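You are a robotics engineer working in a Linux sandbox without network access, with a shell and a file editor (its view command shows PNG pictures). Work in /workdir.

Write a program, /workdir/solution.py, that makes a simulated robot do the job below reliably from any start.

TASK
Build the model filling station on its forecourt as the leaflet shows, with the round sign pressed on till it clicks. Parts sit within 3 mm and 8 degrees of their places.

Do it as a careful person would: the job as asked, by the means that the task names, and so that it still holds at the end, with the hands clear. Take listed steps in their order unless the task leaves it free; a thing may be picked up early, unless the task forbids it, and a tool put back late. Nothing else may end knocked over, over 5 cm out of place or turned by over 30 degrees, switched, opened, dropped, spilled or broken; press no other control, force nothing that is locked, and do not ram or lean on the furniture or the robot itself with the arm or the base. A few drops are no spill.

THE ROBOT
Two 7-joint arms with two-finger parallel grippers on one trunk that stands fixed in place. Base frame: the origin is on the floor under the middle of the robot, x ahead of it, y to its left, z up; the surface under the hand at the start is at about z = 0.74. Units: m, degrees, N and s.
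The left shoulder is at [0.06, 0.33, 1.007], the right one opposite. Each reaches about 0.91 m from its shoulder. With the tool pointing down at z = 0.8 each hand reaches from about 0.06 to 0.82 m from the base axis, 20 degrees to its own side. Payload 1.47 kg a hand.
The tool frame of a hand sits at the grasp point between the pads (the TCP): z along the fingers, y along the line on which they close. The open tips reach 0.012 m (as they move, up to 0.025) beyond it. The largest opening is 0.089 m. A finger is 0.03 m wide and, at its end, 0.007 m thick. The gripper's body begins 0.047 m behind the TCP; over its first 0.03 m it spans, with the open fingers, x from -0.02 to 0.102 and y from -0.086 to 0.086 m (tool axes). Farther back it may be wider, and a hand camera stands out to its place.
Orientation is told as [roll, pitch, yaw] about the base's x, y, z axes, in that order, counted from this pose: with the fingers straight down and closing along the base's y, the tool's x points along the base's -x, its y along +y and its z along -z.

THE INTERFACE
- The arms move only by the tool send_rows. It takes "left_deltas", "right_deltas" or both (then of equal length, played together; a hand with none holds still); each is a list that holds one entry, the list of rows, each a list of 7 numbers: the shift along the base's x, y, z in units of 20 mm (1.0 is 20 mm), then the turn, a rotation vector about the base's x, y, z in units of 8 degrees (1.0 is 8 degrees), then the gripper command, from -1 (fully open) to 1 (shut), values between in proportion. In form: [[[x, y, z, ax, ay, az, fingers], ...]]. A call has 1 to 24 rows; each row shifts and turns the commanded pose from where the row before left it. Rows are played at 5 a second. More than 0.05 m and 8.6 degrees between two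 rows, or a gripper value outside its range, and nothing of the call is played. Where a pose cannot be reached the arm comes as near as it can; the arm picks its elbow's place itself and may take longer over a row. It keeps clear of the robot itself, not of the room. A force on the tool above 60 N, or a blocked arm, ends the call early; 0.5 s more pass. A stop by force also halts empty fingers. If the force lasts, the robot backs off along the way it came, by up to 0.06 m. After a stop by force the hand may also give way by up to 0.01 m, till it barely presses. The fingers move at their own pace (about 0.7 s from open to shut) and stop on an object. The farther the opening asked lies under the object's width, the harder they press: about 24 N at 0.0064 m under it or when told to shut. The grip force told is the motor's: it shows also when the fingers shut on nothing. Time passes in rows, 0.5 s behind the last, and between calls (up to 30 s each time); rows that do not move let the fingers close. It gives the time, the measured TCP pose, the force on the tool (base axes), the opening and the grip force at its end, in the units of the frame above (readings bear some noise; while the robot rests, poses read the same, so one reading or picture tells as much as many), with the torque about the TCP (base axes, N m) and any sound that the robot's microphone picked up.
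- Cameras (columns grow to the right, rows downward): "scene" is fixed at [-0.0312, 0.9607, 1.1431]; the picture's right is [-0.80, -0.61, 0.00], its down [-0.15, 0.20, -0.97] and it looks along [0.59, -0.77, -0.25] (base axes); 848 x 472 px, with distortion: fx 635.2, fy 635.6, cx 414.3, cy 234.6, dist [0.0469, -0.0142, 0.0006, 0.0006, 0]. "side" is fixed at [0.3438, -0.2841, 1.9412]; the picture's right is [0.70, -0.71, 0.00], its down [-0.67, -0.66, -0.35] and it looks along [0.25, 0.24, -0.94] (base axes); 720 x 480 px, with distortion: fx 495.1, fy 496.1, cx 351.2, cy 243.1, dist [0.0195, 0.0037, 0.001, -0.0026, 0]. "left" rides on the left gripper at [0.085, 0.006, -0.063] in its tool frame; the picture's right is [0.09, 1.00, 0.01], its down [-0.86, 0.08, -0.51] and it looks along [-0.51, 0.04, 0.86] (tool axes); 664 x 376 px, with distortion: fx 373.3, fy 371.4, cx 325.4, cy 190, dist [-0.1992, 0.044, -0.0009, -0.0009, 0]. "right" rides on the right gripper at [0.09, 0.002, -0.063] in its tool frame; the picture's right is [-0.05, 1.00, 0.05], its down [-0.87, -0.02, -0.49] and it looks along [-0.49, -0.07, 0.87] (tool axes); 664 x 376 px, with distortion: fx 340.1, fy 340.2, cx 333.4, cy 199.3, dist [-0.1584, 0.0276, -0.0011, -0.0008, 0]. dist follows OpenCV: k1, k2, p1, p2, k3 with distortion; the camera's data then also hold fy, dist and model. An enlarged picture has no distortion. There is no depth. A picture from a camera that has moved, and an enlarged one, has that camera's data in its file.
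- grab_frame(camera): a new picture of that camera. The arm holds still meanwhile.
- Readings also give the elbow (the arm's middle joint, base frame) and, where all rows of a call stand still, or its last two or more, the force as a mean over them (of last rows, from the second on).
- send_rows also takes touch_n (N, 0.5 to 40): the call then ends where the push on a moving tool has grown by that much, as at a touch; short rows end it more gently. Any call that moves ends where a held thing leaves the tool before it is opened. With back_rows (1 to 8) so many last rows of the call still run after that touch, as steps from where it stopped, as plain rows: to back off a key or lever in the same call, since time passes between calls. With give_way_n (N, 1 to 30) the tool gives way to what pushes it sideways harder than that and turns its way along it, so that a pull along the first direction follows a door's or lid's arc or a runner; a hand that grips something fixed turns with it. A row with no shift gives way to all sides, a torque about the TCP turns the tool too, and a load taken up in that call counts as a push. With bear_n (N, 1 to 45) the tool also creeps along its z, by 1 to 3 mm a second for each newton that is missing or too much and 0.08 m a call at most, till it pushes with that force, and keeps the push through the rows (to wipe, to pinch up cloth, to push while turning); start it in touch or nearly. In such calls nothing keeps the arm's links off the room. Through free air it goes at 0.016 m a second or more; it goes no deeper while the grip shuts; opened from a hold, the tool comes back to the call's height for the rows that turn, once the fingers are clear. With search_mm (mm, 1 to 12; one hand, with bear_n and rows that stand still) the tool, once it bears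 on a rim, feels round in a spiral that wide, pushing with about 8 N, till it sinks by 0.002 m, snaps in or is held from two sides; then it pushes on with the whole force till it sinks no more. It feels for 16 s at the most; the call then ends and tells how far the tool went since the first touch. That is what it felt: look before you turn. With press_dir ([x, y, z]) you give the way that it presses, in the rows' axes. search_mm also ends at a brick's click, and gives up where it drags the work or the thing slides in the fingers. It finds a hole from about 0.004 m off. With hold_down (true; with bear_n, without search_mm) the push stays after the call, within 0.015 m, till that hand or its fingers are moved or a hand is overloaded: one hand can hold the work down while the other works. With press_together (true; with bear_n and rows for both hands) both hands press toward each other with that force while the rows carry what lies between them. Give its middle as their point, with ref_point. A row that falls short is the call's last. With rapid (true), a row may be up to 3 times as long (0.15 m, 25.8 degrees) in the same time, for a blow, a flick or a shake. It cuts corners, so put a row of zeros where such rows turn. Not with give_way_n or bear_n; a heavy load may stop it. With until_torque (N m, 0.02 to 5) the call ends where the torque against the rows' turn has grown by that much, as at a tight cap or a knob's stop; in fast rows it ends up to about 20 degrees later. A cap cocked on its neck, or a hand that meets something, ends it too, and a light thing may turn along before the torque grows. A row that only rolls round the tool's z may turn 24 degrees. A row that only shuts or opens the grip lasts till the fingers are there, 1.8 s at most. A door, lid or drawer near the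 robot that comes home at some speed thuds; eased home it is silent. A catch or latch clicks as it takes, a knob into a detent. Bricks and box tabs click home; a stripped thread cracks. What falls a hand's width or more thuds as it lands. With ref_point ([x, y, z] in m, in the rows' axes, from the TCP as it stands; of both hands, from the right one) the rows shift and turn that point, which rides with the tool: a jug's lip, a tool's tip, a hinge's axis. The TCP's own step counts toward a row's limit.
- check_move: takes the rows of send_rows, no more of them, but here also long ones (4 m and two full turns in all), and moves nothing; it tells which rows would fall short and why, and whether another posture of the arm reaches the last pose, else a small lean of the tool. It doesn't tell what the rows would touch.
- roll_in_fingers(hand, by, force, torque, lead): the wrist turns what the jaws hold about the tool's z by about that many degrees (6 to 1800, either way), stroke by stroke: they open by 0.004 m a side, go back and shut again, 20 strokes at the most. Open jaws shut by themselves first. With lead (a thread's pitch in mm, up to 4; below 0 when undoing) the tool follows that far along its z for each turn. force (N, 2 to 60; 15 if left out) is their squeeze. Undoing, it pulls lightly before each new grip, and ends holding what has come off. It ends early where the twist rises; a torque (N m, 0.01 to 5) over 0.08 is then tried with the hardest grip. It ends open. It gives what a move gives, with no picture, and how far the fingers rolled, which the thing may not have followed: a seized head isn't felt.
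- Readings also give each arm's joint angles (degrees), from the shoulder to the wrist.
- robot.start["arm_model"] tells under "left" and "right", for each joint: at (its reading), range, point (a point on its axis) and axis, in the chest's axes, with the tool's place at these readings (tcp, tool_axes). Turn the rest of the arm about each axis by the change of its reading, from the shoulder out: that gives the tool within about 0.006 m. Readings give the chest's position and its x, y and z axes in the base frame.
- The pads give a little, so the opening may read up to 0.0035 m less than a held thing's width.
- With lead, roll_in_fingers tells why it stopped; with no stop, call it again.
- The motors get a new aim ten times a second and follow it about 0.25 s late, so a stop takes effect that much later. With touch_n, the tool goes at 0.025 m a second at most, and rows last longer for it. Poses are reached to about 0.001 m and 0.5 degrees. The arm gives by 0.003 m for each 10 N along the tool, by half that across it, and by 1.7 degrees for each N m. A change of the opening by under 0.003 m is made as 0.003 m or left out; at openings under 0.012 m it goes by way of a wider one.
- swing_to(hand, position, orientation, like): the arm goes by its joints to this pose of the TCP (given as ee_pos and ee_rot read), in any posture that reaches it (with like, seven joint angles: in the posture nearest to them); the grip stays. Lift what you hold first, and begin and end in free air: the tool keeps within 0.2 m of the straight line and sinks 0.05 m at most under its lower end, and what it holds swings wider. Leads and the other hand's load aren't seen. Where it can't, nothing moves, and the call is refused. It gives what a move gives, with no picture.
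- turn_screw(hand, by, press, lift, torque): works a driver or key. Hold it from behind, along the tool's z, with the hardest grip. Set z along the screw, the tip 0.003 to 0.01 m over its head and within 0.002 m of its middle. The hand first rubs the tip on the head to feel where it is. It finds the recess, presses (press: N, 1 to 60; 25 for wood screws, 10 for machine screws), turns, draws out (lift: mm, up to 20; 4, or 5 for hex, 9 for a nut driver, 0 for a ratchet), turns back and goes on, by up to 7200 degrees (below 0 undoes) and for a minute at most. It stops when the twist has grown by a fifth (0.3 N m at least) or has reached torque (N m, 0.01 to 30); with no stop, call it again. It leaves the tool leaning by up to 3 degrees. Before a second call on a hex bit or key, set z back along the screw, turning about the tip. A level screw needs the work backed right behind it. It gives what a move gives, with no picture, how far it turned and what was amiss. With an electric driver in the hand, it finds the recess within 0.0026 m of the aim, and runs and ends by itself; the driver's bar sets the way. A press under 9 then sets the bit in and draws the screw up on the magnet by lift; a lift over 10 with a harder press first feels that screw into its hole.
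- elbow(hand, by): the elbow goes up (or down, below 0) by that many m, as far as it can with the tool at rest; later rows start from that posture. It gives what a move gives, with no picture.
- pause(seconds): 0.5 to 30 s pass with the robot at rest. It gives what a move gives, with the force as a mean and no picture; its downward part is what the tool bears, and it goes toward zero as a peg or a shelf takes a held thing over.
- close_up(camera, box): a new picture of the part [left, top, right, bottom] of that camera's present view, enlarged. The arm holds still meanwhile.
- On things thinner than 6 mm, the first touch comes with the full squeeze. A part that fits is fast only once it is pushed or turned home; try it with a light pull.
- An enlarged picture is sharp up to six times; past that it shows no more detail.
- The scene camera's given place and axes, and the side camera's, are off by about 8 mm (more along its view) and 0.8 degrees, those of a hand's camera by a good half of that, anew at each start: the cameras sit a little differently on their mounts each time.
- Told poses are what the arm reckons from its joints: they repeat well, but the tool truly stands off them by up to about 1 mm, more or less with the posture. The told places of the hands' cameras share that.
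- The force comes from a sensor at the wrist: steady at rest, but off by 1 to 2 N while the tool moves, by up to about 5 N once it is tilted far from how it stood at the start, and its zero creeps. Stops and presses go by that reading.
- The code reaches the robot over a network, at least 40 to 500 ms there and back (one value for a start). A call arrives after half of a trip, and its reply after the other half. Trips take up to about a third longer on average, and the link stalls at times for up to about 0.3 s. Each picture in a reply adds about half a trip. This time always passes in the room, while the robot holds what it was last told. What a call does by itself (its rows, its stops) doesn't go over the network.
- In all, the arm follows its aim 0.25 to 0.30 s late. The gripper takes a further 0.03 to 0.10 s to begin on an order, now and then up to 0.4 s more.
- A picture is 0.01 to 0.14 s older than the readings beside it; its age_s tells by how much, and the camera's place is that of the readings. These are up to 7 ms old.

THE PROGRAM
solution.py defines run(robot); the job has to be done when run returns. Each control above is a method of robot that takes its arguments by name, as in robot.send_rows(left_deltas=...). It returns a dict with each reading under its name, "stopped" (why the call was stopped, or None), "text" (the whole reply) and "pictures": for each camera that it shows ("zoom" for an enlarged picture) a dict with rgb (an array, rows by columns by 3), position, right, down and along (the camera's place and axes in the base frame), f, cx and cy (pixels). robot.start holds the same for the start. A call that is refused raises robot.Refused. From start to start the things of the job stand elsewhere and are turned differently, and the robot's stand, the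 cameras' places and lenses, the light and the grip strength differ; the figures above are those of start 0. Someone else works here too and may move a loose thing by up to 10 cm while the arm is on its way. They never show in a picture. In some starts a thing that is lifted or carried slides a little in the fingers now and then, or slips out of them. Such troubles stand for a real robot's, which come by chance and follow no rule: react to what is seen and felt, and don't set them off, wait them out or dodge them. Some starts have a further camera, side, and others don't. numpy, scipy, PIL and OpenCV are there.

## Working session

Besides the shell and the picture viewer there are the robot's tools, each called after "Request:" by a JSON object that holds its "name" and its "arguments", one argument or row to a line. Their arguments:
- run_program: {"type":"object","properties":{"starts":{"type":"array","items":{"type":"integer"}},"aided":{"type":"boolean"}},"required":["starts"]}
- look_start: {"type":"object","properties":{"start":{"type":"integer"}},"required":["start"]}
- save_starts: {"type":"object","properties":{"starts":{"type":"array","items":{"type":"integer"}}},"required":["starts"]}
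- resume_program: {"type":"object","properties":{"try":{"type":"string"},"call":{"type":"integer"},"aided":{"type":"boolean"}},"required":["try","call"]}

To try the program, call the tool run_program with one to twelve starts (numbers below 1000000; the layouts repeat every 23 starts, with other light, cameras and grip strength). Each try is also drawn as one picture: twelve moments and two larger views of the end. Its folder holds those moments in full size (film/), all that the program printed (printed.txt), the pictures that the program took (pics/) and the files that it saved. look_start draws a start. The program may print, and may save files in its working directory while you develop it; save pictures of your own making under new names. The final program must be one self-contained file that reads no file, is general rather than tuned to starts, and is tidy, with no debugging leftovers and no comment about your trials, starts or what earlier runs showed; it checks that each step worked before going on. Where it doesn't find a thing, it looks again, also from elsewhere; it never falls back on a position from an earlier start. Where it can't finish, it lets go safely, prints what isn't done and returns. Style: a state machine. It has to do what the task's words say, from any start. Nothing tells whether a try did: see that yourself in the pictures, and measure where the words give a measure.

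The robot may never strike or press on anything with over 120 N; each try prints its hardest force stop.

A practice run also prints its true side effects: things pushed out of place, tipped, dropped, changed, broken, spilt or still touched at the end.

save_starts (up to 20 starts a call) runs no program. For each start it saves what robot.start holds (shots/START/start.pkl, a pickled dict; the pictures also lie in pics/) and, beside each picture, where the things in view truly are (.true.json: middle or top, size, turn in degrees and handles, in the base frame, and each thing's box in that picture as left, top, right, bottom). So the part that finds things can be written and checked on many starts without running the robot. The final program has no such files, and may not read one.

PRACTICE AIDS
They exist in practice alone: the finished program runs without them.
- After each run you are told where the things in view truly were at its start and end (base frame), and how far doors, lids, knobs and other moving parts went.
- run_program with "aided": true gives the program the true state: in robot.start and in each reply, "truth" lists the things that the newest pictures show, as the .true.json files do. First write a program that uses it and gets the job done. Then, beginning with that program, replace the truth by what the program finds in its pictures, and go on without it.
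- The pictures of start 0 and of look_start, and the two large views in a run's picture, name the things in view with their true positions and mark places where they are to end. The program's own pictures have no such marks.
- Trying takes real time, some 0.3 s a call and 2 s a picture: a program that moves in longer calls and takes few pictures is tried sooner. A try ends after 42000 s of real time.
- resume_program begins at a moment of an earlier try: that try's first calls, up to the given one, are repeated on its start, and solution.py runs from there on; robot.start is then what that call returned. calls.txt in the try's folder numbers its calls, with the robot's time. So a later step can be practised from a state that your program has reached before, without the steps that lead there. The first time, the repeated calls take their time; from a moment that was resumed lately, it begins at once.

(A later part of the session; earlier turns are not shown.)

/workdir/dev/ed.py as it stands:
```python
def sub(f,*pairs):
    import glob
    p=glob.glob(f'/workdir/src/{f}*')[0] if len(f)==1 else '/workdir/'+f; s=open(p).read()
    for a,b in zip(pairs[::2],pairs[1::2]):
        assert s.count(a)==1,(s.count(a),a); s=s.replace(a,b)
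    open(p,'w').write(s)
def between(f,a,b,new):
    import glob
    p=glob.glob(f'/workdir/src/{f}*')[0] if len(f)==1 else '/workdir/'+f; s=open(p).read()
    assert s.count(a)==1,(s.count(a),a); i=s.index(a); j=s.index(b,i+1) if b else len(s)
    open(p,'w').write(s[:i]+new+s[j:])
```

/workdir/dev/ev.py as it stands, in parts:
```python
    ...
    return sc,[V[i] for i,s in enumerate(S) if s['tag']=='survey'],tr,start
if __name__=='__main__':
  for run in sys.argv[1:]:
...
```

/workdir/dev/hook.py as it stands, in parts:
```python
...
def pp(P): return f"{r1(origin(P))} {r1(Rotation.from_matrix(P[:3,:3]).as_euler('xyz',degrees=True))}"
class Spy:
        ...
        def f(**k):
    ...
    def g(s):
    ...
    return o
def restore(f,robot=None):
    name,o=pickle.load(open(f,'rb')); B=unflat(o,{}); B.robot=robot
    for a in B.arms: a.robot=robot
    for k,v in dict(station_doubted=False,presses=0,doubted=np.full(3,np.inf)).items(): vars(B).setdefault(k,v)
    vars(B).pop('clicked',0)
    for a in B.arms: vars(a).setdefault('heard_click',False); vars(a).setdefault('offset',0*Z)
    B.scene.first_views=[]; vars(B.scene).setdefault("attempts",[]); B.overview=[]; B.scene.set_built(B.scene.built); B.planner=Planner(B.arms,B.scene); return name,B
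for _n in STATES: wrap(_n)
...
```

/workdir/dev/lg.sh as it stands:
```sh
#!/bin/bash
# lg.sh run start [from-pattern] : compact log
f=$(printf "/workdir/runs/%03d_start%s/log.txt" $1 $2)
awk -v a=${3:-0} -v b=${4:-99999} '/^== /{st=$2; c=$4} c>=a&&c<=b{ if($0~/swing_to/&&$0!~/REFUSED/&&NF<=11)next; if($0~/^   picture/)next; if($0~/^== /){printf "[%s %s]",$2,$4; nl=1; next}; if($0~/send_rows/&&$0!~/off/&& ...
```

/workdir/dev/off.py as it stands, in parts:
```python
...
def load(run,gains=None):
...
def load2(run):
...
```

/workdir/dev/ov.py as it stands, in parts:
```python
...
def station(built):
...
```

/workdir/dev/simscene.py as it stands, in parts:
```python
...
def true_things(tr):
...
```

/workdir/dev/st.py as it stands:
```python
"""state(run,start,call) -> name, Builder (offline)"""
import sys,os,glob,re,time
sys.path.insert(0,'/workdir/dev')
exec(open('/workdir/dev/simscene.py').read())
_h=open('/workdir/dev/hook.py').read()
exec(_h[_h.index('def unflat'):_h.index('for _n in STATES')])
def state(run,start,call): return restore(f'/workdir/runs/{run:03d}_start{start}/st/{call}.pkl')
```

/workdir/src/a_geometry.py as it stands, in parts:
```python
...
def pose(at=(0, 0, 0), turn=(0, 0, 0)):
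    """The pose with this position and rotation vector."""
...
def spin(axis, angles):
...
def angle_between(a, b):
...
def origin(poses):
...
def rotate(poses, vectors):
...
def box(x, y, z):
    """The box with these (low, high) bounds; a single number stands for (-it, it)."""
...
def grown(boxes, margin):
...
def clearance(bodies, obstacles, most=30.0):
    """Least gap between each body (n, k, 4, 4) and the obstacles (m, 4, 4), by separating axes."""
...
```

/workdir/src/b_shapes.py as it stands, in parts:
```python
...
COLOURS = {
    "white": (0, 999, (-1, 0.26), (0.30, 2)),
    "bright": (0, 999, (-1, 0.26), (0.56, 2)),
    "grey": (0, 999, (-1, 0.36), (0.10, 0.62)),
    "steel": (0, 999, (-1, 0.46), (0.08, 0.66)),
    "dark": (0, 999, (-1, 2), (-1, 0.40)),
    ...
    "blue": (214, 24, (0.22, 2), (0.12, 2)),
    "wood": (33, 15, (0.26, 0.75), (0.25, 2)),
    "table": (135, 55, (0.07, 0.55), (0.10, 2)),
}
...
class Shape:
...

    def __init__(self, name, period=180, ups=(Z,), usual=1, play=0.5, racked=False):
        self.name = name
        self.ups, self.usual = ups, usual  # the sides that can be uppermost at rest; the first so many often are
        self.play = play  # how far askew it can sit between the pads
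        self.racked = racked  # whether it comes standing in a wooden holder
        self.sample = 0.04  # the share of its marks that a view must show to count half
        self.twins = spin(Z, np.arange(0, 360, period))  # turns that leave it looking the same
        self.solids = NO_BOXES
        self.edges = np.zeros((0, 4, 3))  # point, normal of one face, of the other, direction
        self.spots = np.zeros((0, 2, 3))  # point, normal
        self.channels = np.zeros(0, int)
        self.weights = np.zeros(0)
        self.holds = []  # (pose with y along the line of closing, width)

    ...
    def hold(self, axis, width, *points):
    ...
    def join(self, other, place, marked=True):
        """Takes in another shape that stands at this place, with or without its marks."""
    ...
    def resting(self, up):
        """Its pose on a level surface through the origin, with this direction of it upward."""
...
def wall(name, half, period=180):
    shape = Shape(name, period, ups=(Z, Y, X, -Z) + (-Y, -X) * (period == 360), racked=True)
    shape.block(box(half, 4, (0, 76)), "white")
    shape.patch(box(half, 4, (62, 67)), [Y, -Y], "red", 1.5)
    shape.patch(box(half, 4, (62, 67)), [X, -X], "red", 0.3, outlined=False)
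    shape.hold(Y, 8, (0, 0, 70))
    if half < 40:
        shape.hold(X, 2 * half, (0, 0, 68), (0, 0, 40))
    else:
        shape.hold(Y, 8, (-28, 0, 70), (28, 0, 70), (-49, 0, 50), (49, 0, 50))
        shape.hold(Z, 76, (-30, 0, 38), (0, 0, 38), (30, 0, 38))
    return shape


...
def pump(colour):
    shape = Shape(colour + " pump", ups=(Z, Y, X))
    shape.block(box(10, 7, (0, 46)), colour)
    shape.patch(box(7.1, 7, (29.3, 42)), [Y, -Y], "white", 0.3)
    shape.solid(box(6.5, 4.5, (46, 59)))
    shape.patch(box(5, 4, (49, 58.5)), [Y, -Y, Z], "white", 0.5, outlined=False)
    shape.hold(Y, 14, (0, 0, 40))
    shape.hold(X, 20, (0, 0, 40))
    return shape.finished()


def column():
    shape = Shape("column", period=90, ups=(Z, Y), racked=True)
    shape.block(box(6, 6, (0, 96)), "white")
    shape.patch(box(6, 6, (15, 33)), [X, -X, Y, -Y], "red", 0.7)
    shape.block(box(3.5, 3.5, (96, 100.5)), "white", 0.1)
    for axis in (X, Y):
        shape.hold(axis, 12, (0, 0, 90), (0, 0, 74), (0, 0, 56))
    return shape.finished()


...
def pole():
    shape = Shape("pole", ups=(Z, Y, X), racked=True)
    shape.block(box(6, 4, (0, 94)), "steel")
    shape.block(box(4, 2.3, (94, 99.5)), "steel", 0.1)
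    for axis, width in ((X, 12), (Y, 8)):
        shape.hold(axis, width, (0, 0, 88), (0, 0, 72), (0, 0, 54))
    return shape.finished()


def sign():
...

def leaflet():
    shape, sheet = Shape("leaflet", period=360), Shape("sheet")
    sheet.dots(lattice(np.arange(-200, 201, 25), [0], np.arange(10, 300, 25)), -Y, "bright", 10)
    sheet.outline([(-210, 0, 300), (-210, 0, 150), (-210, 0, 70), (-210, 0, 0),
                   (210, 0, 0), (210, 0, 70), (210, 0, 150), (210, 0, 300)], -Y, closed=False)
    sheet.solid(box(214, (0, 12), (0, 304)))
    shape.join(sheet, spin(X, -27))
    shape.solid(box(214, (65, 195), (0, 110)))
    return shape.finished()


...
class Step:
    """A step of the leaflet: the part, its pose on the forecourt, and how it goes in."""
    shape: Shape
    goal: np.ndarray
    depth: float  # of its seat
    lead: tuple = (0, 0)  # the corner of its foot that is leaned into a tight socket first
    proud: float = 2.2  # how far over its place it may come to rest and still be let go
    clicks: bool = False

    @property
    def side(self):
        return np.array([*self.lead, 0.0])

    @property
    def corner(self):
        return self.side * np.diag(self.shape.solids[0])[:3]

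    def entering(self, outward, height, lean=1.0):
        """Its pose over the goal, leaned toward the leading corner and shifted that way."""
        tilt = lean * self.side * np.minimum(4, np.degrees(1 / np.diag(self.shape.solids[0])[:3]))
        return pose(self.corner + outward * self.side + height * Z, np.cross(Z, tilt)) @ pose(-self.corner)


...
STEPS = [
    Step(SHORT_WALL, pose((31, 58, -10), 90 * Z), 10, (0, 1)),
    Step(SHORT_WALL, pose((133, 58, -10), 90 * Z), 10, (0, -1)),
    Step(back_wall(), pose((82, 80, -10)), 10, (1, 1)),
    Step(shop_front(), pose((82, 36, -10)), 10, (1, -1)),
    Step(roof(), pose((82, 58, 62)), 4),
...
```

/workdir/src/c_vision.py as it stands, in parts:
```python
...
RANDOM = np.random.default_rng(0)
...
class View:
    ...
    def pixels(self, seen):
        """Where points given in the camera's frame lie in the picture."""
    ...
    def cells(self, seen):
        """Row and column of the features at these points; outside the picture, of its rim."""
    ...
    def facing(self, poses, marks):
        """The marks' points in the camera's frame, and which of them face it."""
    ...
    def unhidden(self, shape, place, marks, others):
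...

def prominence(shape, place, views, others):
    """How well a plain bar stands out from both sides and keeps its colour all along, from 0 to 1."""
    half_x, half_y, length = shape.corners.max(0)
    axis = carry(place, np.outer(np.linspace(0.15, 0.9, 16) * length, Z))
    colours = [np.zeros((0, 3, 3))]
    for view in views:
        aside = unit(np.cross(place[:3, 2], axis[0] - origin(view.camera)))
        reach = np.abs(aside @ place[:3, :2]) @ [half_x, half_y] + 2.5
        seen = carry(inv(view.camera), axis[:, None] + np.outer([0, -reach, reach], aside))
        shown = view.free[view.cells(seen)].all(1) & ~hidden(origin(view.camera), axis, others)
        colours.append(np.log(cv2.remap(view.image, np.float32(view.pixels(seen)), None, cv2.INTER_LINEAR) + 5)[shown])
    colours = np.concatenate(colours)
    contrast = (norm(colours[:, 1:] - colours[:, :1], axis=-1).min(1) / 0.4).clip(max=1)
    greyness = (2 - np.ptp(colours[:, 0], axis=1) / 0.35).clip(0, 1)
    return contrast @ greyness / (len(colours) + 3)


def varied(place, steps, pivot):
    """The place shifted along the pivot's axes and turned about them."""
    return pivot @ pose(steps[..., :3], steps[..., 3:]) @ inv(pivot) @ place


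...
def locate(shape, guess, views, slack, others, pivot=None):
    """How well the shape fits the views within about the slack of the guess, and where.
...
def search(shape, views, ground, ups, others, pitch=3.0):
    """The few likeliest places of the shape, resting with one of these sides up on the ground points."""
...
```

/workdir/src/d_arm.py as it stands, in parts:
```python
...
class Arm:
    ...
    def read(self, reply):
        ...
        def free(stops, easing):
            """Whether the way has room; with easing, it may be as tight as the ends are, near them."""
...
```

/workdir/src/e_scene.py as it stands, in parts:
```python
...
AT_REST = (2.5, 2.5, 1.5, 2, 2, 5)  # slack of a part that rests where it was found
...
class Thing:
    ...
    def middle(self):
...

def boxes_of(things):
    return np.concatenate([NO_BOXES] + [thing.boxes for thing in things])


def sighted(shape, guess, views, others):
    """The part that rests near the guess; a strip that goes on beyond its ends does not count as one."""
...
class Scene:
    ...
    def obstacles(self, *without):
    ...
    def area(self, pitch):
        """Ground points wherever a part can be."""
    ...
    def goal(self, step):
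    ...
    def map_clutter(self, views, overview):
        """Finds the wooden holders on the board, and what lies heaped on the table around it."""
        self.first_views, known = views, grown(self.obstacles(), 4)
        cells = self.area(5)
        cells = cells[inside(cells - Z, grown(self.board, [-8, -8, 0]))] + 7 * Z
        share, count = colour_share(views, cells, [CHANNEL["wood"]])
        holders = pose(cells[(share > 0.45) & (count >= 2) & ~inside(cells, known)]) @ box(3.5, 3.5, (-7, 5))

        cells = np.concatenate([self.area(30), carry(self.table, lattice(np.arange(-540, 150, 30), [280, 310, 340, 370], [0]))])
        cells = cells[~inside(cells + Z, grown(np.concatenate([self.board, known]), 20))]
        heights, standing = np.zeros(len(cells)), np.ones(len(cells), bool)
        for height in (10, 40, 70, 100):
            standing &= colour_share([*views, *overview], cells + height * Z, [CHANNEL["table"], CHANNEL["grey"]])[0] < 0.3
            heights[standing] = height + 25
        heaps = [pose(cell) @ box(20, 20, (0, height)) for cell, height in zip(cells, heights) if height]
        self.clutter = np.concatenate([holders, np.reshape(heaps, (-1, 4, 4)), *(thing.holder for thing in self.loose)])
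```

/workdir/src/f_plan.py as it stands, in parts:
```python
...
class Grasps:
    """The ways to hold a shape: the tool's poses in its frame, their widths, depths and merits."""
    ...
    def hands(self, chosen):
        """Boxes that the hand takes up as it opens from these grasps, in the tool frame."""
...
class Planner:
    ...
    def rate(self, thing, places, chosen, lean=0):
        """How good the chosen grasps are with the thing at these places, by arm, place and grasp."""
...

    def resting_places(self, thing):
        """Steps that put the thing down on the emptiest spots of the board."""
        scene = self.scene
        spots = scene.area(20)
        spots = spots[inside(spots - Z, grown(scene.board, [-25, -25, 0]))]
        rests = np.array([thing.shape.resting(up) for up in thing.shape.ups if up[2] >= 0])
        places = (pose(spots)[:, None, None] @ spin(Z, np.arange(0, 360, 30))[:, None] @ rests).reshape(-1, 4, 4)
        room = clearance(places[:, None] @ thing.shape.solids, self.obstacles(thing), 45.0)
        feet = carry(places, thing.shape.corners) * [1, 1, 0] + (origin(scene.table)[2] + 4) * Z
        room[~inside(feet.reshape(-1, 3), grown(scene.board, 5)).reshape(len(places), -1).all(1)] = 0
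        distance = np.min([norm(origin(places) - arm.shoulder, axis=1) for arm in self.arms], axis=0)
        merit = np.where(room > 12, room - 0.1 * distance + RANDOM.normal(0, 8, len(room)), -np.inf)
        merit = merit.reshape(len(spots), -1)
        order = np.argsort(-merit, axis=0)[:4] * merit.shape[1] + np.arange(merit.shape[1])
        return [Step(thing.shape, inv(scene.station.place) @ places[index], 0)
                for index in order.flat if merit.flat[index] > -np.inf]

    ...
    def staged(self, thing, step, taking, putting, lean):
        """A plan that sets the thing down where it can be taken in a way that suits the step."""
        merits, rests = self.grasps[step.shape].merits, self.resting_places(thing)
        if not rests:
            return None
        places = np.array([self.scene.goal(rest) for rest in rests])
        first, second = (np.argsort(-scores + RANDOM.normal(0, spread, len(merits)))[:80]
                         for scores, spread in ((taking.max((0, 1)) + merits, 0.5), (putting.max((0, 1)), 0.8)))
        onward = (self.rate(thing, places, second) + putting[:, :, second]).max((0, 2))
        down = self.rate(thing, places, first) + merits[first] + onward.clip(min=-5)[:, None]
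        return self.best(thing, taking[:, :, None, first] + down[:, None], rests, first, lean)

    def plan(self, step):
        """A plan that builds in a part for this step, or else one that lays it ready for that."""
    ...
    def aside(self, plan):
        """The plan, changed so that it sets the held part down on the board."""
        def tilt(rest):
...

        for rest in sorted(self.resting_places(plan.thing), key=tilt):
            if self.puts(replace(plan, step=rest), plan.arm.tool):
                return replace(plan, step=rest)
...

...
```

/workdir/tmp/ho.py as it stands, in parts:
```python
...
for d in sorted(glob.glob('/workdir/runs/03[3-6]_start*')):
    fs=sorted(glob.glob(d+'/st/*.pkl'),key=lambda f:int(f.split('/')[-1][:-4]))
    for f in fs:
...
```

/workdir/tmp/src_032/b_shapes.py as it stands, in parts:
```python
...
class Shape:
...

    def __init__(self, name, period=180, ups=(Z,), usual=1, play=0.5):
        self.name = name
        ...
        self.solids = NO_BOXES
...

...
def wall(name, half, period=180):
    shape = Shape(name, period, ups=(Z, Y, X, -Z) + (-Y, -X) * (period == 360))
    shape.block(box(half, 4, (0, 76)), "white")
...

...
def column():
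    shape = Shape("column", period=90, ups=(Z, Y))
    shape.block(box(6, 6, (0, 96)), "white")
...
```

View /workdir/tmp/m.png

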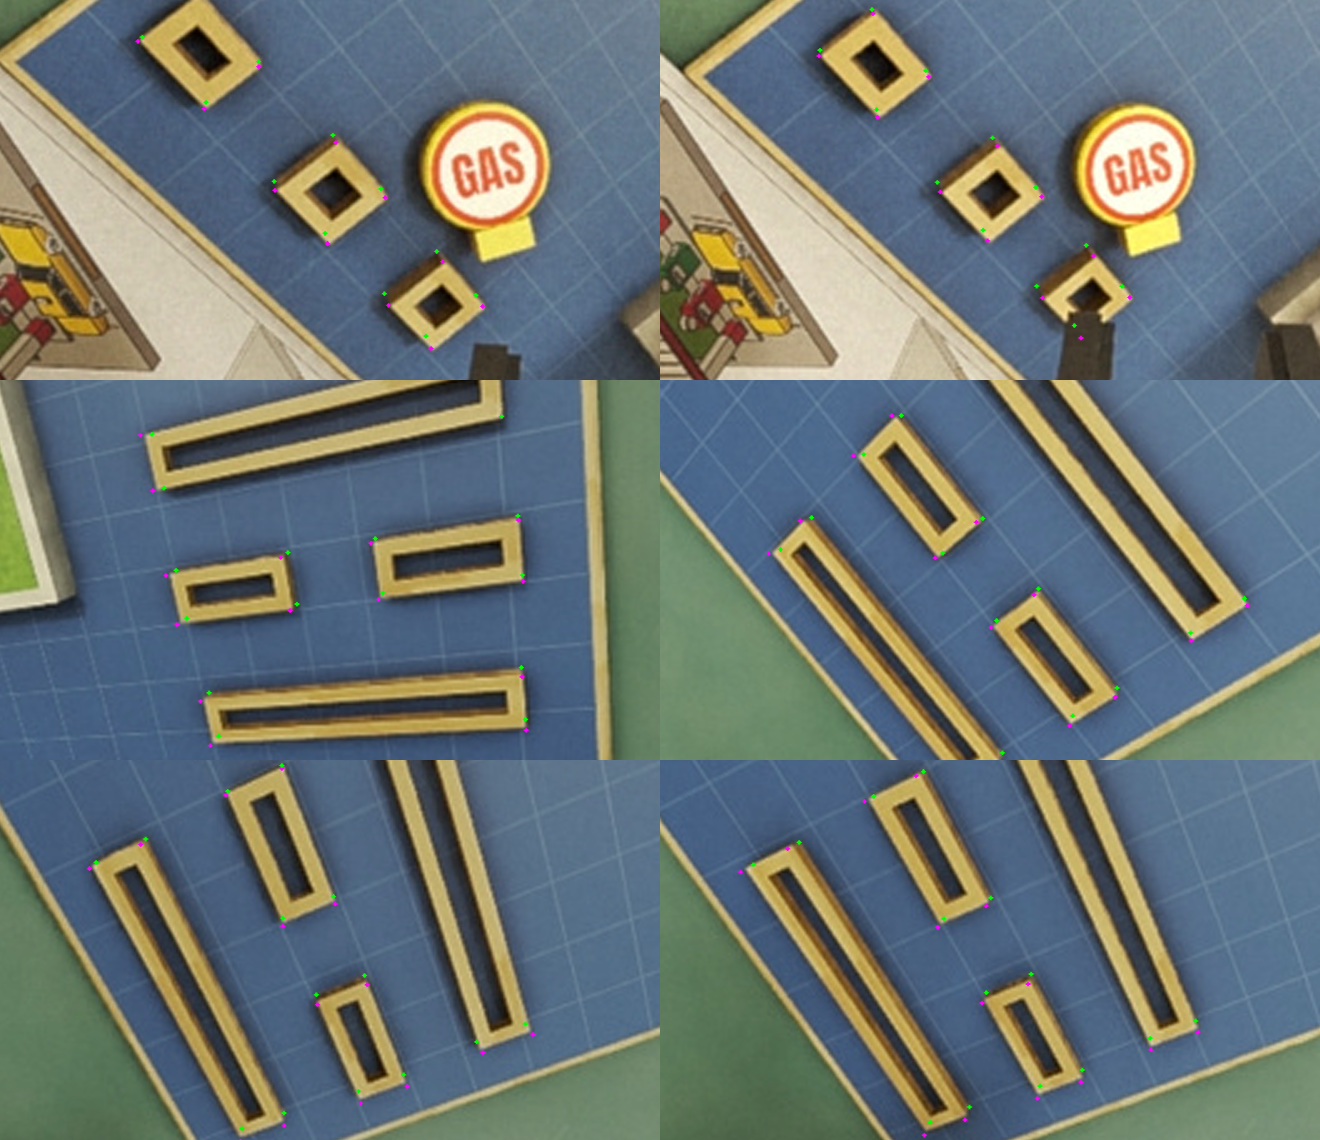

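```bash
cd /workdir && cp -r src tmp/src_036 && grep -n "racked\|\"wood\"\|holder" src/*.py && python3 - <<'E'
exec(open('dev/ed.py').read())
sub('b','    "wood": (33, 15, (0.26, 0.75), (0.25, 2)),\n','',
 ', play=0.5, racked=False):',', play=0.5):',
 '        self.racked = racked  # whether it comes standing in a wooden holder\n','',
 '(period == 360), racked=True)','(period == 360))',
 'ups=(Z, Y), racked=True)','ups=(Z, Y))',
 'ups=(Z, Y, X), racked=True)','ups=(Z, Y, X))',
 'def leaflet():','''def holders():
    """The wooden holders that are part of the project board, in the frame of the table under its middle."""
    sockets = [(210, 115, 12.5, 12.5, 10), (265, 115, 12.5, 12.5, 10), (320, 115, 12.5, 10.5, 10)]
    slots = [(-262, 125, 61.5, 10.5, 6), (-262, 20, 61.5, 10.5, 6), (-302, 72, 24, 10.5, 6), (-222, 72, 24, 10.5, 6)]
    return np.array([pose((x, y, 8)) @ box(half_x, half_y, (0, height)) for x, y, half_x, half_y, height in sockets + slots])


def leaflet():''')
between('e','''
    @property
    def holder(self):''','\n\ndef boxes_of','')
between('e','        """Finds the wooden holders on the board, and what','        cells = np.concatenate([self.area(30)','''        """Finds what lies heaped on the table around the board."""
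        self.first_views, known = views, grown(self.obstacles(), 4)
''')
sub('e','np.concatenate([holders, np.reshape(heaps, (-1, 4, 4)), *(thing.holder for thing in self.loose)])','np.concatenate([self.table @ holders(), np.reshape(heaps, (-1, 4, 4))])')
E
cat > tmp/mc.py <<'E'
exec(open('/workdir/dev/st.py').read())
name,B=state(36,65,734); sc=B.scene; F=sc.station.place; sc.clutter=sc.table@holders()
shell=B.planner.grasps[STEPS[11].shape].shell
obs=np.concatenate([sc.clutter,sc.station.boxes,sc.leaflet.boxes])
def mk(*holds):
    s=sign(); s.holds=[]
    for h in holds: s.hold(*h)
    return Grasps(s,shell)
sp=lambda a:rotate(spin(Y,a),X)
sets={'old':Grasps(sign(),shell),'Z':mk((Z,53,(0,0,26.5))),'56':mk((sp(56),44,(0,0,31)),(sp(-56),44,(0,0,31))),'mid':mk(*[(sp(a),44,(0,0,31)) for a in (11,-11,34,-34)]),'block':mk((X,20,(0,0,5.5)))}
print({k:len(g.merits) for k,g in sets.items()})
sh=sign(); rng=np.random.default_rng(1); R=[]
while len(R)<250:
    P=F@pose((rng.uniform(200,335),rng.uniform(70,130),-16),Z*rng.uniform(0,360))@sh.resting(Y)
    if clearance((P@sh.solids)[None],obs)[0]<3: continue
    row=[]
    for k,G in sets.items():
        T=P@G.tools; w=np.nonzero(angle_between(T[:,:3,2],-Z)<35)[0]
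        if not len(w): row.append(-9); continue
        h=T[w,None]@G.hands(w); h=h[clearance(h,sc.floor,2.)>1.5]
        row.append(clearance(h,obs,10.).max() if len(h) else -9)
    R.append(row)
R=np.array(R); K=list(sets)
for c in ([0],[0,1],[0,2],[0,3],[0,4],[0,1,2],[0,1,4],[0,1,2,3,4]): print([K[i] for i in c],[(R[:,c].max(1)<m).sum() for m in (2,1,-1)])
E
python3 tmp/mc.py
```

```text
src/b_shapes.py:17:    "wood": (33, 15, (0.26, 0.75), (0.25, 2)),
src/b_shapes.py:29:    def __init__(self, name, period=180, ups=(Z,), usual=1, play=0.5, racked=False):
src/b_shapes.py:33:        self.racked = racked  # whether it comes standing in a wooden holder
src/b_shapes.py:132:    shape = Shape(name, period, ups=(Z, Y, X, -Z) + (-Y, -X) * (period == 360), racked=True)
src/b_shapes.py:189:    shape = Shape("column", period=90, ups=(Z, Y), racked=True)
src/b_shapes.py:209:    shape = Shape("pole", ups=(Z, Y, X), racked=True)
src/e_scene.py:32:    def holder(self):
src/e_scene.py:33:        """The box of the wooden holder round its foot, if it may stand in one."""
src/e_scene.py:34:        if not self.shape.racked or self.place[2, 2] < 0.9:
src/e_scene.py:244:        """Finds the wooden holders on the board, and what lies heaped on the table around it."""
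src/e_scene.py:248:        share, count = colour_share(views, cells, [CHANNEL["wood"]])
src/e_scene.py:249:        holders = pose(cells[(share > 0.45) & (count >= 2) & ~inside(cells, known)]) @ box(3.5, 3.5, (-7, 5))
src/e_scene.py:258:        self.clutter = np.concatenate([holders, np.reshape(heaps, (-1, 4, 4)), *(thing.holder for thing in self.loose)])
src/f_plan.py:7:LIFT = pose(22 * Z)  # frees a part from its holder
{'old': 5250, 'Z': 1296, '56': 120, 'mid': 3740, 'block': 258}
['old'] [np.int64(0), np.int64(0), np.int64(0)]
['old', 'Z'] [np.int64(0), np.int64(0), np.int64(0)]
['old', '56'] [np.int64(0), np.int64(0), np.int64(0)]
['old', 'mid'] [np.int64(0), np.int64(0), np.int64(0)]
['old', 'block'] [np.int64(0), np.int64(0), np.int64(0)]
['old', 'Z', '56'] [np.int64(0), np.int64(0), np.int64(0)]
['old', 'Z', 'block'] [np.int64(0), np.int64(0), np.int64(0)]
['old', 'Z', '56', 'mid', 'block'] [np.int64(0), np.int64(0), np.int64(0)]
```

```bash
cd /workdir && cat >> tmp/mc.py <<'E'
print(np.sort(R[:,0])[:20].round(1), np.sort(R[:,[0,1]].max(1))[:20].round(1))
for i in range(3):
    t0=time.time(); p=B.planner.plan(STEPS[11]); print(p.arm.side,p.width,pp(p.take),p.step in STEPS,time.time()-t0)
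E
python3 tmp/mc.py | tail -4
```

```text
[ 5.1  6.3  6.9  7.4  7.6  7.8  7.8  8.   8.1  8.1  8.6  8.9  9.   9.1  9.2  9.3 10.  10.  10.  10. ] [ 7.4  8.   8.6  9.   9.2 10.  10.  10.  10.  10.  10.  10.  10.  10.  10.  10.  10.  10.  10.  10. ]
left 44.0 [637.9 225.1 773.6] [178.3  24.9  35.1] True 1.1235079765319824
left 44.0 [637.9 225.1 773.6] [178.3  24.9  35.1] True 1.1096317768096924
left 44.0 [637.9 225.1 773.6] [178.3  24.9  35.1] True 1.159665822982788
```

```bash
cd /workdir && cat > tmp/p2.py <<'E'
exec(open('/workdir/dev/st.py').read())
import sys
r,s,c,k=map(int,sys.argv[1:5])
name,B=state(r,s,c); P=B.planner; sc=B.scene
if r<=36: sc.clutter=np.concatenate([sc.table@holders(),sc.clutter[norm(sc.clutter[:,:3,0],axis=1).round()==20]])
step=STEPS[k]; th=[t for t in sc.loose if t.shape is step.shape][0]; print(pp(th.place),th.score)
G=P.grasps[step.shape]; ev=np.arange(len(G.merits)); print(len(ev))
put=P.rate(th,sc.goal(step)[None],ev); print('put',np.isfinite(put).sum((1,2)))
for lean in (0,5,-5):
    tk=P.rate(th,th.place@step.shape.twins,ev,lean); print(lean,'take',np.isfinite(tk).sum((1,2)),'both',np.isfinite(tk+put).sum((1,2)))
ot,op=P.takes,P.puts; L=[]
P.takes=lambda p:(L.append('T' if (x:=ot(p)) else 't'),x)[1]
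P.puts=lambda p,s:(L.append('P' if (x:=op(p,s)) else 'p'),x)[1]
for i in range(int(sys.argv[5])):
    t0=time.time(); L.clear()
    try: p=P.plan(step)
    except Trouble as e: print(e,''.join(L)); continue
    print(p.arm.side,p.width,p.lean,pp(p.take),'direct' if p.step in STEPS else pp(sc.goal(p.step)),round(time.time()-t0),''.join(L))
    if p.step in STEPS: break
    p.thing.place=sc.goal(p.step)
E
python3 tmp/p2.py 36 65 543 9 4; grep -n "^== choose\|^!!\|PLAN" runs/036_start50/log.txt | grep -B2 -A3 "pole.*STAGE"
```

```text
[730.9 235.9 741.7] [ 0.  0. 60.] 0.798633121966889
2718
put [  0 711]
0 take [214   0] both [0 0]
5 take [100   0] both [0 0]
-5 take [98  0] both [0 0]
left 54.0 0 [730.9 235.9 766.1] [180.   0.  60.] [730.9 235.9 741.7] [ 0.  0. 60.] 3 TP
left 54.0 0 [730.9 235.9 766.1] [-180.    0. -120.] [730.9 235.9 741.7] [  0.   0. -90.] 3 TP
left 54.0 0 [730.9 235.9 766.1] [180.   0.  90.] [733.2 255.8 741.7] [  0.   0. 150.] 3 TP
left 54.0 0 [723.7 261.3 766.1] [180.   0. -30.] [730.9 235.9 741.7] [   0.    0. -120.] 3 TP
758:   PLAN canopy left w54.0 tilt 30/30 [30.0, 0.0, 30.4] [180.0, -30.0, 180.0] 
818:== choose call 509 real 1541
832:   PLAN pole left w8.0 tilt 0/0 [-0.0, 0.0, 80.8] [180.0, 0.0, 180.0] STAGE
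868:== choose call 543 real 1661
881:!! Trouble('there is no way to bring the pole to its place')
936:== choose call 598 real 1793
```

```bash
cd /workdir && python3 - <<'E'
exec(open('dev/ed.py').read())
sub('f','''    def resting_places(self, thing):
        """Steps that put the thing down on the emptiest spots of the board."""''','''    def resting_places(self, thing, arms):
        """Steps that put the thing down on empty spots of the board, near all of these arms."""''',
'self.obstacles(thing), 45.0)','self.obstacles(thing), 35.0)',
'''np.min([norm(origin(places) - arm.shoulder, axis=1) for arm in self.arms], axis=0)''','''np.max([norm(origin(places) - arm.shoulder, axis=1) for arm in arms], axis=0)''',
'room - 0.1 * distance + RANDOM','room - 0.2 * distance.clip(650) + RANDOM',
'''        merits, rests = self.grasps[step.shape].merits, self.resting_places(thing)
''','''        arms = [self.arms[scores.max((1, 2)).argmax()] for scores in (taking, putting)]
        merits = self.grasps[step.shape].merits
        rests = self.resting_places(thing, arms[:1]) + self.resting_places(thing, arms)
''','np.argsort(-merit, axis=0)[:4]','np.argsort(-merit, axis=0)[:3]',
'self.resting_places(plan.thing), key','self.resting_places(plan.thing, [plan.arm]), key')
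E
python3 tmp/p2.py 36 65 543 9 4; bash dev/lg.sh 36 50 505 680 | grep -v "^ #" | cut -c1-200 | grep -v "locate forecourt\|reconcile"; python3 tmp/p2.py 36 50 509 10 3;python3 tmp/p2.py 36 50 543 10 3
```

```text
[730.9 235.9 741.7] [ 0.  0. 60.] 0.798633121966889
2718
put [  0 711]
0 take [214   0] both [0 0]
5 take [100   0] both [0 0]
-5 take [98  0] both [0 0]
left 54.0 0 [736.4 245.5 766.1] [-180.    0. -120.] [730.9 235.9 741.7] [  0.   0. -60.] 3 TP
left 54.0 0 [736.4 226.4 766.1] [180.   0. -60.] [730.9 235.9 741.7] [ 0.  0. 90.] 3 TP
left 54.0 0 [730.9 224.9 766.1] [180.   0. -90.] [711.  238.3 741.7] [  0.   0. -60.] 3 TP
left 54.0 0 [694.4 267.1 768.8] [180. -10. -60.] [554.5 -65.6 741.7] [ 0.  0. 90.] 4 TP
[choose 509] review 0s missing [] 
 PLAN pole left w8.0 tilt 0/0 [-0.0,0.0,80.8] [180.0,0.0,180.0] STAGE
[approach 519] locate pole [123] 0.54 [0.2,-0.2,-0.0] [-0.0,0.1,-0.3]
[take 523] #525 l 15 {touch_n: 4} F [-0.1,0.5,-0.5] w 18.0  
[bring 528] #531 l 4 {touch_n: 6} F [0.0,0.3,-0.7] w 7.9  
[aim 531] locate pole [124,125] 0.46 [0.9,0.4,-1.9] [0.6,0.4,0.1]
 locate pole [124,125] 0.46 [0.8,0.4,-2.2] [0.6,0.4,0.0]
[lower 535] #536 l 10 {touch_n: 4} off [0.6,0.1,2.8] [-0.0,-0.2,0.0] F [0.3,-0.5,-0.5] w 7.9  
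[seat 540] #541 l 15 {touch_n: 3.5} off [-0.5,0.8,0.7] [-0.0,-0.2,0.0] F [0.0,-0.1,-0.1] w 7.9 stopped in row 6 (left hand): the force on the tool changed by as much as was asked; the c
[let_go 541] #542 l 1  off [-0.5,0.8,0.7] [-0.0,-0.2,0.0] F [0.2,-0.4,-0.3] w 18.0  
[choose 543] review 5s missing [] 
!! Trouble(there is no way to bring the pole to its place)
 review 13s missing [] 
 offsets [0.8,1.1,0.3]
 cal [[-0.1,1.8,-7.6] [-0.4,-0.1,-0.1],[-2.1,-5.6,7.6] [-0.4,0.4,0.1]] [696.0,-14.4,758.0] [0.0,0.0,77.1] leaflet [366.8,188.2,-24.3] [0.0,0.0,-0.8]
[choose 598] review 1s missing [] 
 PLAN pole left w12.0 tilt 23/20 [-0.0,15.8,99.2] [180.0,-20.0,-90.0] 
[approach 605] locate pole [148] 0.15 [-1.1,-6.3,0.0] [0.1,0.0,1.9]
[choose 610] review 1s missing [] 
 PLAN pole left w12.0 tilt 18/20 [0.0,-0.7,86.0] [180.0,-20.0,-90.0] 
[approach 619] locate pole [152] 0.01 [-7.8,4.3,0.1] [0.1,0.1,0.4]
[choose 625] review 1s missing [] 
 PLAN pole left w12.0 tilt 20/20 [-0.0,3.1,80.4] [180.0,-20.0,-90.0] 
[approach 636] locate pole [156] 0.04 [-0.4,-0.5,0.2] [0.3,-0.0,0.5]
[choose 642] review 1s missing [] 
 PLAN pole left w12.0 tilt 20/20 [0.0,-0.7,86.0] [180.0,-20.0,-90.0] 
[approach 652] locate pole [160] 0.51 [-0.2,0.6,0.0] [0.1,0.2,0.2]
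[take 658] #660 l 16 {touch_n: 4} F [-0.4,0.8,-0.4] w 22.0  
[bring 663] #665 l 19 {touch_n: 6} F [-0.4,0.6,-0.6] w 12.1  
 locate pole [161,162] 0.63 [0.6,0.0,-0.2] [0.1,0.1,-0.1]
 locate pole [161,162] 0.63 [0.6,0.0,-0.2] [0.1,0.1,-0.0]
[lean_in 669] #670 l 4  off [6.0,-5.6,13.9] [4.0,4.3,0.4] F [0.2,0.9,-0.4] w 12.1  
[seat 674] #675 l 5 {touch_n: 3.5} off [0.5,-1.1,0.0] [-0.2,0.2,-0.1] F [0.2,0.7,0.4] w 12.1 stopped in row 5 (left hand): the force on the tool changed by as much as was asked; the com
[let_go 675] #676 l 1  off [0.5,-0.9,-0.1] [-0.1,0.2,-0.1] F [0.5,0.7,-0.3] w 22.0  
 locate pole [163,164] 0.66 [0.1,-0.3,-0.0] [0.4,-0.2,0.1]
 locate pole [163,164] 0.66 [0.1,-0.3,-0.0] [0.4,-0.2,0.1]
[choose 679] review 0s missing [] 
 PLAN sign left w44.0 tilt 4/0 [-0.0,20.4,20.0] [90.0,90.0,0.0] STAGE
[643.7 327.  742.1] [-0.2 -0.1 79.5] 0.6578241294421371
6716
put [129  68]
0 take [2278  136] both [9 6]
5 take [702  74] both [4 9]
-5 take [776 212] both [8 9]
left 8.0 0 [643.4 326.9 822.9] [-179.8    0.1 -100.5] [678.4 216.8 741.7] [0. 0. 0.] 14 TpTpTpTpTpTpTpTpTpTpTpTpTpTpTpTpTpTpTpTpTpTpTpTpTpTpTpTpTpTpTpTpTpTpTpTpTpTpTpTpTpTpTpTpTpTP
left 12.0 0 [678.4 217.6 811.8] [180. -20.  90.] direct 3 TP
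[ 518.5 -115.5  741.7] [  0.   0. 150.] 0.6776373679374489
6716
put [129  68]
0 take [3078 4276] both [258  75]
5 take [ 874 1300] both [80 54]
-5 take [ 950 1220] both [80 55]
left 12.0 0 [ 520.  -112.8  822.1] [ 180.  -20. -120.] direct 3 TP
```

```bash
cd /workdir && sed -n 868,1012p runs/036_start50/log.txt | grep "^     pole\|^== ch\|picture" | tr '\n' ' ' | sed 's/  */ /g'; python3 dev/moved.py 36 50 | tr ';' '\n' | grep pole; python3 dev/show.py 36:50 3 0.66 126 127 128 145 146 147
```

```text
== choose call 543 real 1661 picture 126 right picture 127 right picture 128 right pole 0.89 [612.6, 32.4, 758.8] [88.1, -3.3, 167.9] picture 129 right picture 130 right picture 131 right picture 132 right picture 133 left picture 134 left picture 135 left picture 136 left picture 137 left picture 138 left picture 139 right picture 140 right picture 141 right picture 142 right picture 143 right picture 144 right pole 0.47 [520.7, -115.2, 740.3] [-0.6, -0.4, 125.3] == choose call 598 real 1793 picture 145 right picture 146 right picture 147 right pole 0.29 [591.2, -216.1, 741.9] [-3.1, 0.3, 117.1] picture 148 left == choose call 610 real 1845 picture 149 right picture 150 right picture 151 right pole 0.28 [477.2, -105.6, 730.7] [2.2, 0.4, 51.6] picture 152 left == choose call 625 real 1877 picture 153 right picture 154 right picture 155 right pole 0.28 [519.2, -116.9, 741.4] [-0.2, 0.2, 150.6] picture 156 left == choose call 642 real 1914 picture 157 right picture 158 right picture 159 right pole 0.30 [519.3, -117.1, 742.2] [-0.2, 0.4, 149.0]  124aim#532 sign pole [-123. -443.   17.] 251
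 126choo#548 sign pole [  0.  -1. -17.] 0
 161aim#666 sign pole [280. 214.  33.] -253
 163chec#678 sign pole [-16. -10. -28.] 0
(498, 1315, 3)
```

View /workdir/tmp/m.png

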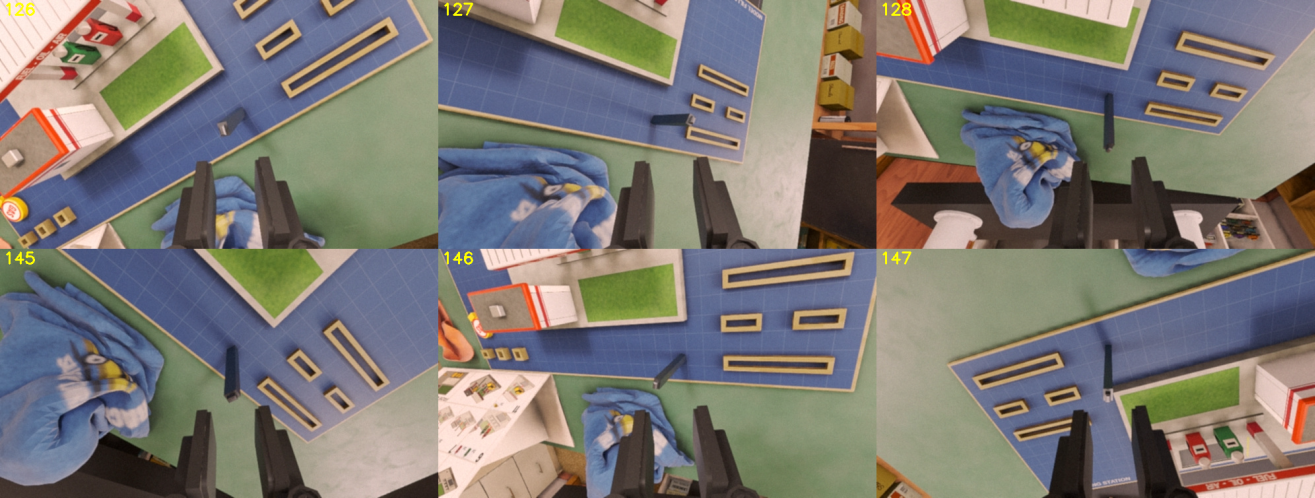

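```bash
cd /workdir && cat > tmp/po.py <<'E'
"""pole cases: first choose looks for the pole"""
exec(open('/workdir/dev/st.py').read())
def cases(runs):
  for d in sorted(sum([glob.glob(f'/workdir/runs/{r:03d}_start*') for r in runs],[])):
    try: V,S,tr,calls,start=load2(d.split('/')[-1])
    except Exception: continue
    cs=sorted(int(f.split('/')[-1][:-4]) for f in glob.glob(d+'/st/*.pkl'))
    for c,c2 in zip(cs,cs[1:]+[9999]):
        if pickle.load(open(f'{d}/st/{c}.pkl','rb'))[0]!='choose': continue
        n,B=restore(f'{d}/st/{c}.pkl')
        if len(B.scene.built)!=10: continue
        idx=[i for i,s in enumerate(S) if s['tag']=='choose' and c<s['call']<=c2]
        if not idx: continue
        t=[t for t in true_things(S[idx[-1]]['truth']) if t.shape.name=='pole']
        if t: yield d.split('start')[1]+f'#{c}',B,[V[i] for i in idx],t[0],V,S
if __name__=='__main__':
  for nm,B,vs,t,V,S in cases([33,34,35,36]):
    sh=t.shape; oth=B.scene.obstacles(*[x for x in B.scene.loose if x.shape is sh]); s,P=locate(sh,t.place,vs,AT_REST,oth); o=''
    for v in vs:
        _,seen,shown=v.facing(P,sh.spots); shown&=v.unhidden(sh,P,sh.spots,oth)&(v.free[v.cells(seen)]>0)
        if not shown.any(): continue
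        px=np.int32(v.pixels(seen[shown])); m=np.median(cv2.cvtColor(np.float32(v.rgb[px[:,1],px[:,0]]*v.arm.gains)[None]/255,cv2.COLOR_RGB2HSV)[0],0)
        h=cv2.cvtColor(np.float32(v.rgb[::5,::5]*v.arm.gains)/255,cv2.COLOR_RGB2HSV).reshape(-1,3); b=np.median(h[(abs(h[:,0]-214)<20)&(h[:,1]>.25)],0)
        o+=f' [{m[0]:3.0f} {m[1]:.2f} {m[2]:.2f}|{b[1]:.2f} {b[2]:.2f}]'
    print(nm,f'{s:.2f} p{prominence(sh,P,vs,oth):.2f} {sighted(sh,t.place,vs,oth).score:.2f}',o.replace('0.','.'))
E
python3 tmp/po.py
```

```text
Still running in the background as job /tmp/bash_jobs.1000/8353092d76a1 (pid 6352).
```

```bash
cat /tmp/bash_jobs.1000/8353092d76a1/stdout; ps aux --sort=-%mem | head -4; free -m
```

```text
USER       PID %CPU %MEM    VSZ   RSS TTY      STAT START   TIME COMMAND
root         1  0.4  0.3  66336 14084 ?        S<Ll 07:06   1:57 /process_api --firecracker-init --addr 0.0.0.0:2024 --max-ws-buffer-size 32768 --block-local-connections --log-vsock-port 5002 --control-vsock-port 5001 --listen-vsock-port 2024 --tcp-readiness-only --auth-required
               total        used        free      shared  buff/cache   available
Mem:            3984        1720        2092          13         406        2264
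Swap:              0           0           0
```

```bash
kill -- -$(cat /tmp/bash_jobs.1000/8353092d76a1/pid); cd /workdir && sed -i 's/def restore(f,robot=None):/def restore(f,robot=None,planner=True):/; s/B.planner=Planner(B.arms,B.scene); return name,B/B.planner=planner and Planner(B.arms,B.scene); return name,B/' dev/hook.py && sed -i "s#n,B=restore(f'{d}/st/{c}.pkl')#n,B=restore(f'{d}/st/{c}.pkl',planner=False)#" tmp/po.py && export OMP_NUM_THREADS=1 OPENBLAS_NUM_THREADS=1 && time python3 tmp/po.py
```

```text
31#513 0.48 p0.88 0.59  [ 28 .24 .33|.45 .59] [217 .19 .30|.45 .59] [218 .23 .27|.50 .40]
32#502 0.50 p0.80 0.58  [214 .28 .30|.47 .62] [ 46 .13 .23|.43 .64] [216 .30 .21|.54 .57]
34#511 0.57 p0.75 0.63  [ 53 .25 .29|.38 .71] [223 .23 .38|.33 .74] [ 38 .11 .37|.47 .70]
29#533 0.56 p0.78 0.64  [229 .13 .20|.37 .54] [225 .28 .26|.43 .60] [216 .14 .34|.40 .61]
29#546 0.57 p0.79 0.65  [218 .27 .26|.43 .60] [220 .16 .19|.38 .58] [143 .12 .27|.40 .58]
35#444 0.43 p0.83 0.51  [126 .16 .32|.31 .66] [ 91 .15 .32|.36 .61] [227 .22 .29|.33 .64]
37#534 0.49 p0.92 0.62  [226 .19 .37|.38 .79] [226 .11 .34|.50 .64] [222 .35 .33|.40 .80]
41#558 0.43 p0.70 0.46  [280 .06 .30|.35 .69] [226 .30 .30|.45 .66] [ 35 .17 .33|.37 .74]
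48#552 0.48 p0.82 0.56  [ 36 .12 .26|.40 .62] [217 .18 .36|.44 .62] [ 49 .22 .33|.42 .72]
53#462 0.32 p0.62 0.31  [ 82 .15 .33|.53 .66] [ 38 .22 .34|.47 .61] [ 37 .41 .38|.55 .62]
52#472 0.47 p0.47 0.39  [223 .23 .28|.35 .61] [223 .33 .40|.41 .64] [223 .40 .34|.40 .59]
58#479 0.41 p0.93 0.53  [217 .16 .26|.45 .54] [242 .10 .30|.38 .60] [217 .19 .27|.41 .66]
61#612 0.42 p0.93 0.54  [222 .13 .39|.39 .66] [ 98 .20 .28|.41 .57] [248 .13 .29|.41 .66]
62#492 0.58 p0.86 0.70  [224 .20 .26|.43 .69] [ 27 .11 .22|.40 .73] [221 .20 .27|.52 .68]
63#590 0.50 p0.87 0.61  [227 .32 .37|.32 .70] [226 .08 .50|.33 .71] [ 33 .11 .36|.45 .64]
47#519 0.46 p0.69 0.48  [216 .32 .28|.50 .72] [217 .30 .31|.41 .78] [225 .12 .30|.44 .80]
50#509 0.54 p0.90 0.67  [222 .12 .26|.48 .59] [218 .26 .23|.38 .62] [144 .19 .40|.44 .63]
50#543 0.35 p0.32 0.24  [221 .32 .40|.46 .62] [219 .46 .26|.45 .62] [221 .32 .23|.47 .57]
50#598 0.37 p0.36 0.26  [221 .48 .24|.44 .60] [219 .27 .34|.46 .61] [212 .33 .19|.43 .59]
50#610 0.32 p0.44 0.25  [220 .32 .31|.44 .62] [183 .17 .29|.47 .63] [219 .51 .30|.42 .61]
50#625 0.33 p0.48 0.28  [220 .32 .30|.46 .56] [217 .25 .27|.46 .57] [219 .55 .25|.42 .64]
50#642 0.34 p0.53 0.30  [221 .54 .26|.44 .60] [203 .18 .30|.49 .58] [205 .23 .22|.40 .65]
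56#482 0.42 p0.85 0.49  [131 .10 .30|.43 .71] [ 35 .15 .40|.42 .69] [126 .16 .37|.58 .57]
56#495 0.54 p0.88 0.66  [ 88 .10 .31|.49 .61] [108 .12 .29|.43 .67] [224 .19 .28|.41 .68]
59#481 0.43 p0.88 0.53  [221 .19 .31|.46 .60] [219 .16 .24|.45 .61] [211 .06 .23|.56 .56]
65#639 0.38 p0.92 0.48  [141 .09 .32|.47 .59] [ 41 .26 .34|.43 .60] [ 39 .14 .40|.38 .65]
real	0m29.619s
user	0m28.340s
sys	0m1.084s
```

```bash
cd /workdir && cat > tmp/po2.py <<'E'
import sys; var=sys.argv[1]; __name__='x'
exec(open('/workdir/tmp/po.py').read())
import inspect
src=open('/workdir/src/c_vision.py').read(); pr=src[src.index('def prominence'):src.index('def varied')]
if 'g' in var: exec(pr.replace('(2 - np.ptp(colours[:, 0], axis=1) / 0.35)','(3 - np.ptp(colours[:, 0], axis=1) / 0.5)'))
if 's' in var: COLOURS['steel']=(0,999,(-1,.58),(.08,.52))
if 'v' in var: COLOURS['steel']=(0,999,(-1,.46),(.08,.54))
o=[]
for nm,B,vs,t,V,S in cases([33,34,35,36]):
    if nm.split('#')[0] not in '50 52 53 41 47 65 63 35'.split(): continue
    sc=B.scene; sh=t.shape; oth=sc.obstacles(*[x for x in sc.loose if x.shape is sh])
    g=sc.area(3); g=g[g[:,2]<origin(sc.table)[2]+12]; ph=[0]; found=0
    for lv in np.unique(g[:,2]):
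        for P in search(sh,vs,g[(g[:,2]==lv)&(norm(g[:,:2]-t.middle[:2],axis=1)>22)],[Z],oth):
            x=sighted(sh,P,vs,oth)
            if norm(x.middle-t.middle)>12: ph.append(x.score)
        for P in search(sh,vs,g[(g[:,2]==lv)],[Z],oth):
            x=sighted(sh,P,vs,oth)
            if norm(x.middle-t.middle)<4: found=max(found,x.score)
    o.append(f'{nm} {sighted(sh,t.place,vs,oth).score:.2f}/{found:.2f}/{max(ph):.2f}'.replace('0.','.'))
print(var,' '.join(o))
E
export OMP_NUM_THREADS=1 OPENBLAS_NUM_THREADS=1; time ( (python3 tmp/po2.py a; python3 tmp/po2.py g ) & (python3 tmp/po2.py gs; python3 tmp/po2.py gv) ; wait)
```

```text
gs 35#444 .49/.49/.36 41#558 .51/.49/.36 53#462 .43/.45/.24 52#472 .69/.69/.16 63#590 .54/.56/.45 47#519 .69/.70/.16 50#509 .72/.72/.19 50#543 .67/.61/.19 50#598 .82/.82/.31 50#610 .67/.66/.18 50#625 .66/.66/.19 50#642 .68/.68/.08 65#639 .47/.47/.27
a 35#444 .51/.51/.27 41#558 .43/.46/.39 53#462 .31/.33/.22 52#472 .39/.39/.20 63#590 .61/.62/.45 47#519 .48/.48/.27 50#509 .67/.67/.15 50#543 .23/.23/.20 50#598 .26/.26/.30 50#610 .25/.25/.26 50#625 .28/.28/.14 50#642 .29/.30/.10 65#639 .48/.48/.20
gv 35#444 .49/.49/.34 41#558 .49/.49/.28 53#462 .39/.40/.22 52#472 .58/.58/.17 63#590 .56/.57/.44 47#519 .60/.59/.17 50#509 .67/.67/.14 50#543 .43/.43/.27 50#598 .47/.47/.30 50#610 .38/.39/.21 50#625 .42/.42/.20 50#642 .42/.43/.09 65#639 .45/.45/.23
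g 35#444 .53/.53/.27 41#558 .51/.55/.44 53#462 .39/.41/.25 52#472 .59/.58/.23 63#590 .61/.62/.45 47#519 .60/.60/.27 50#509 .69/.69/.22 50#543 .45/.45/.22 50#598 .47/.47/.43 50#610 .40/.40/.29 50#625 .43/.43/.17 50#642 .43/.43/.14 65#639 .49/.49/.23
real	2m0.394s
user	3m48.647s
sys	0m4.108s
```

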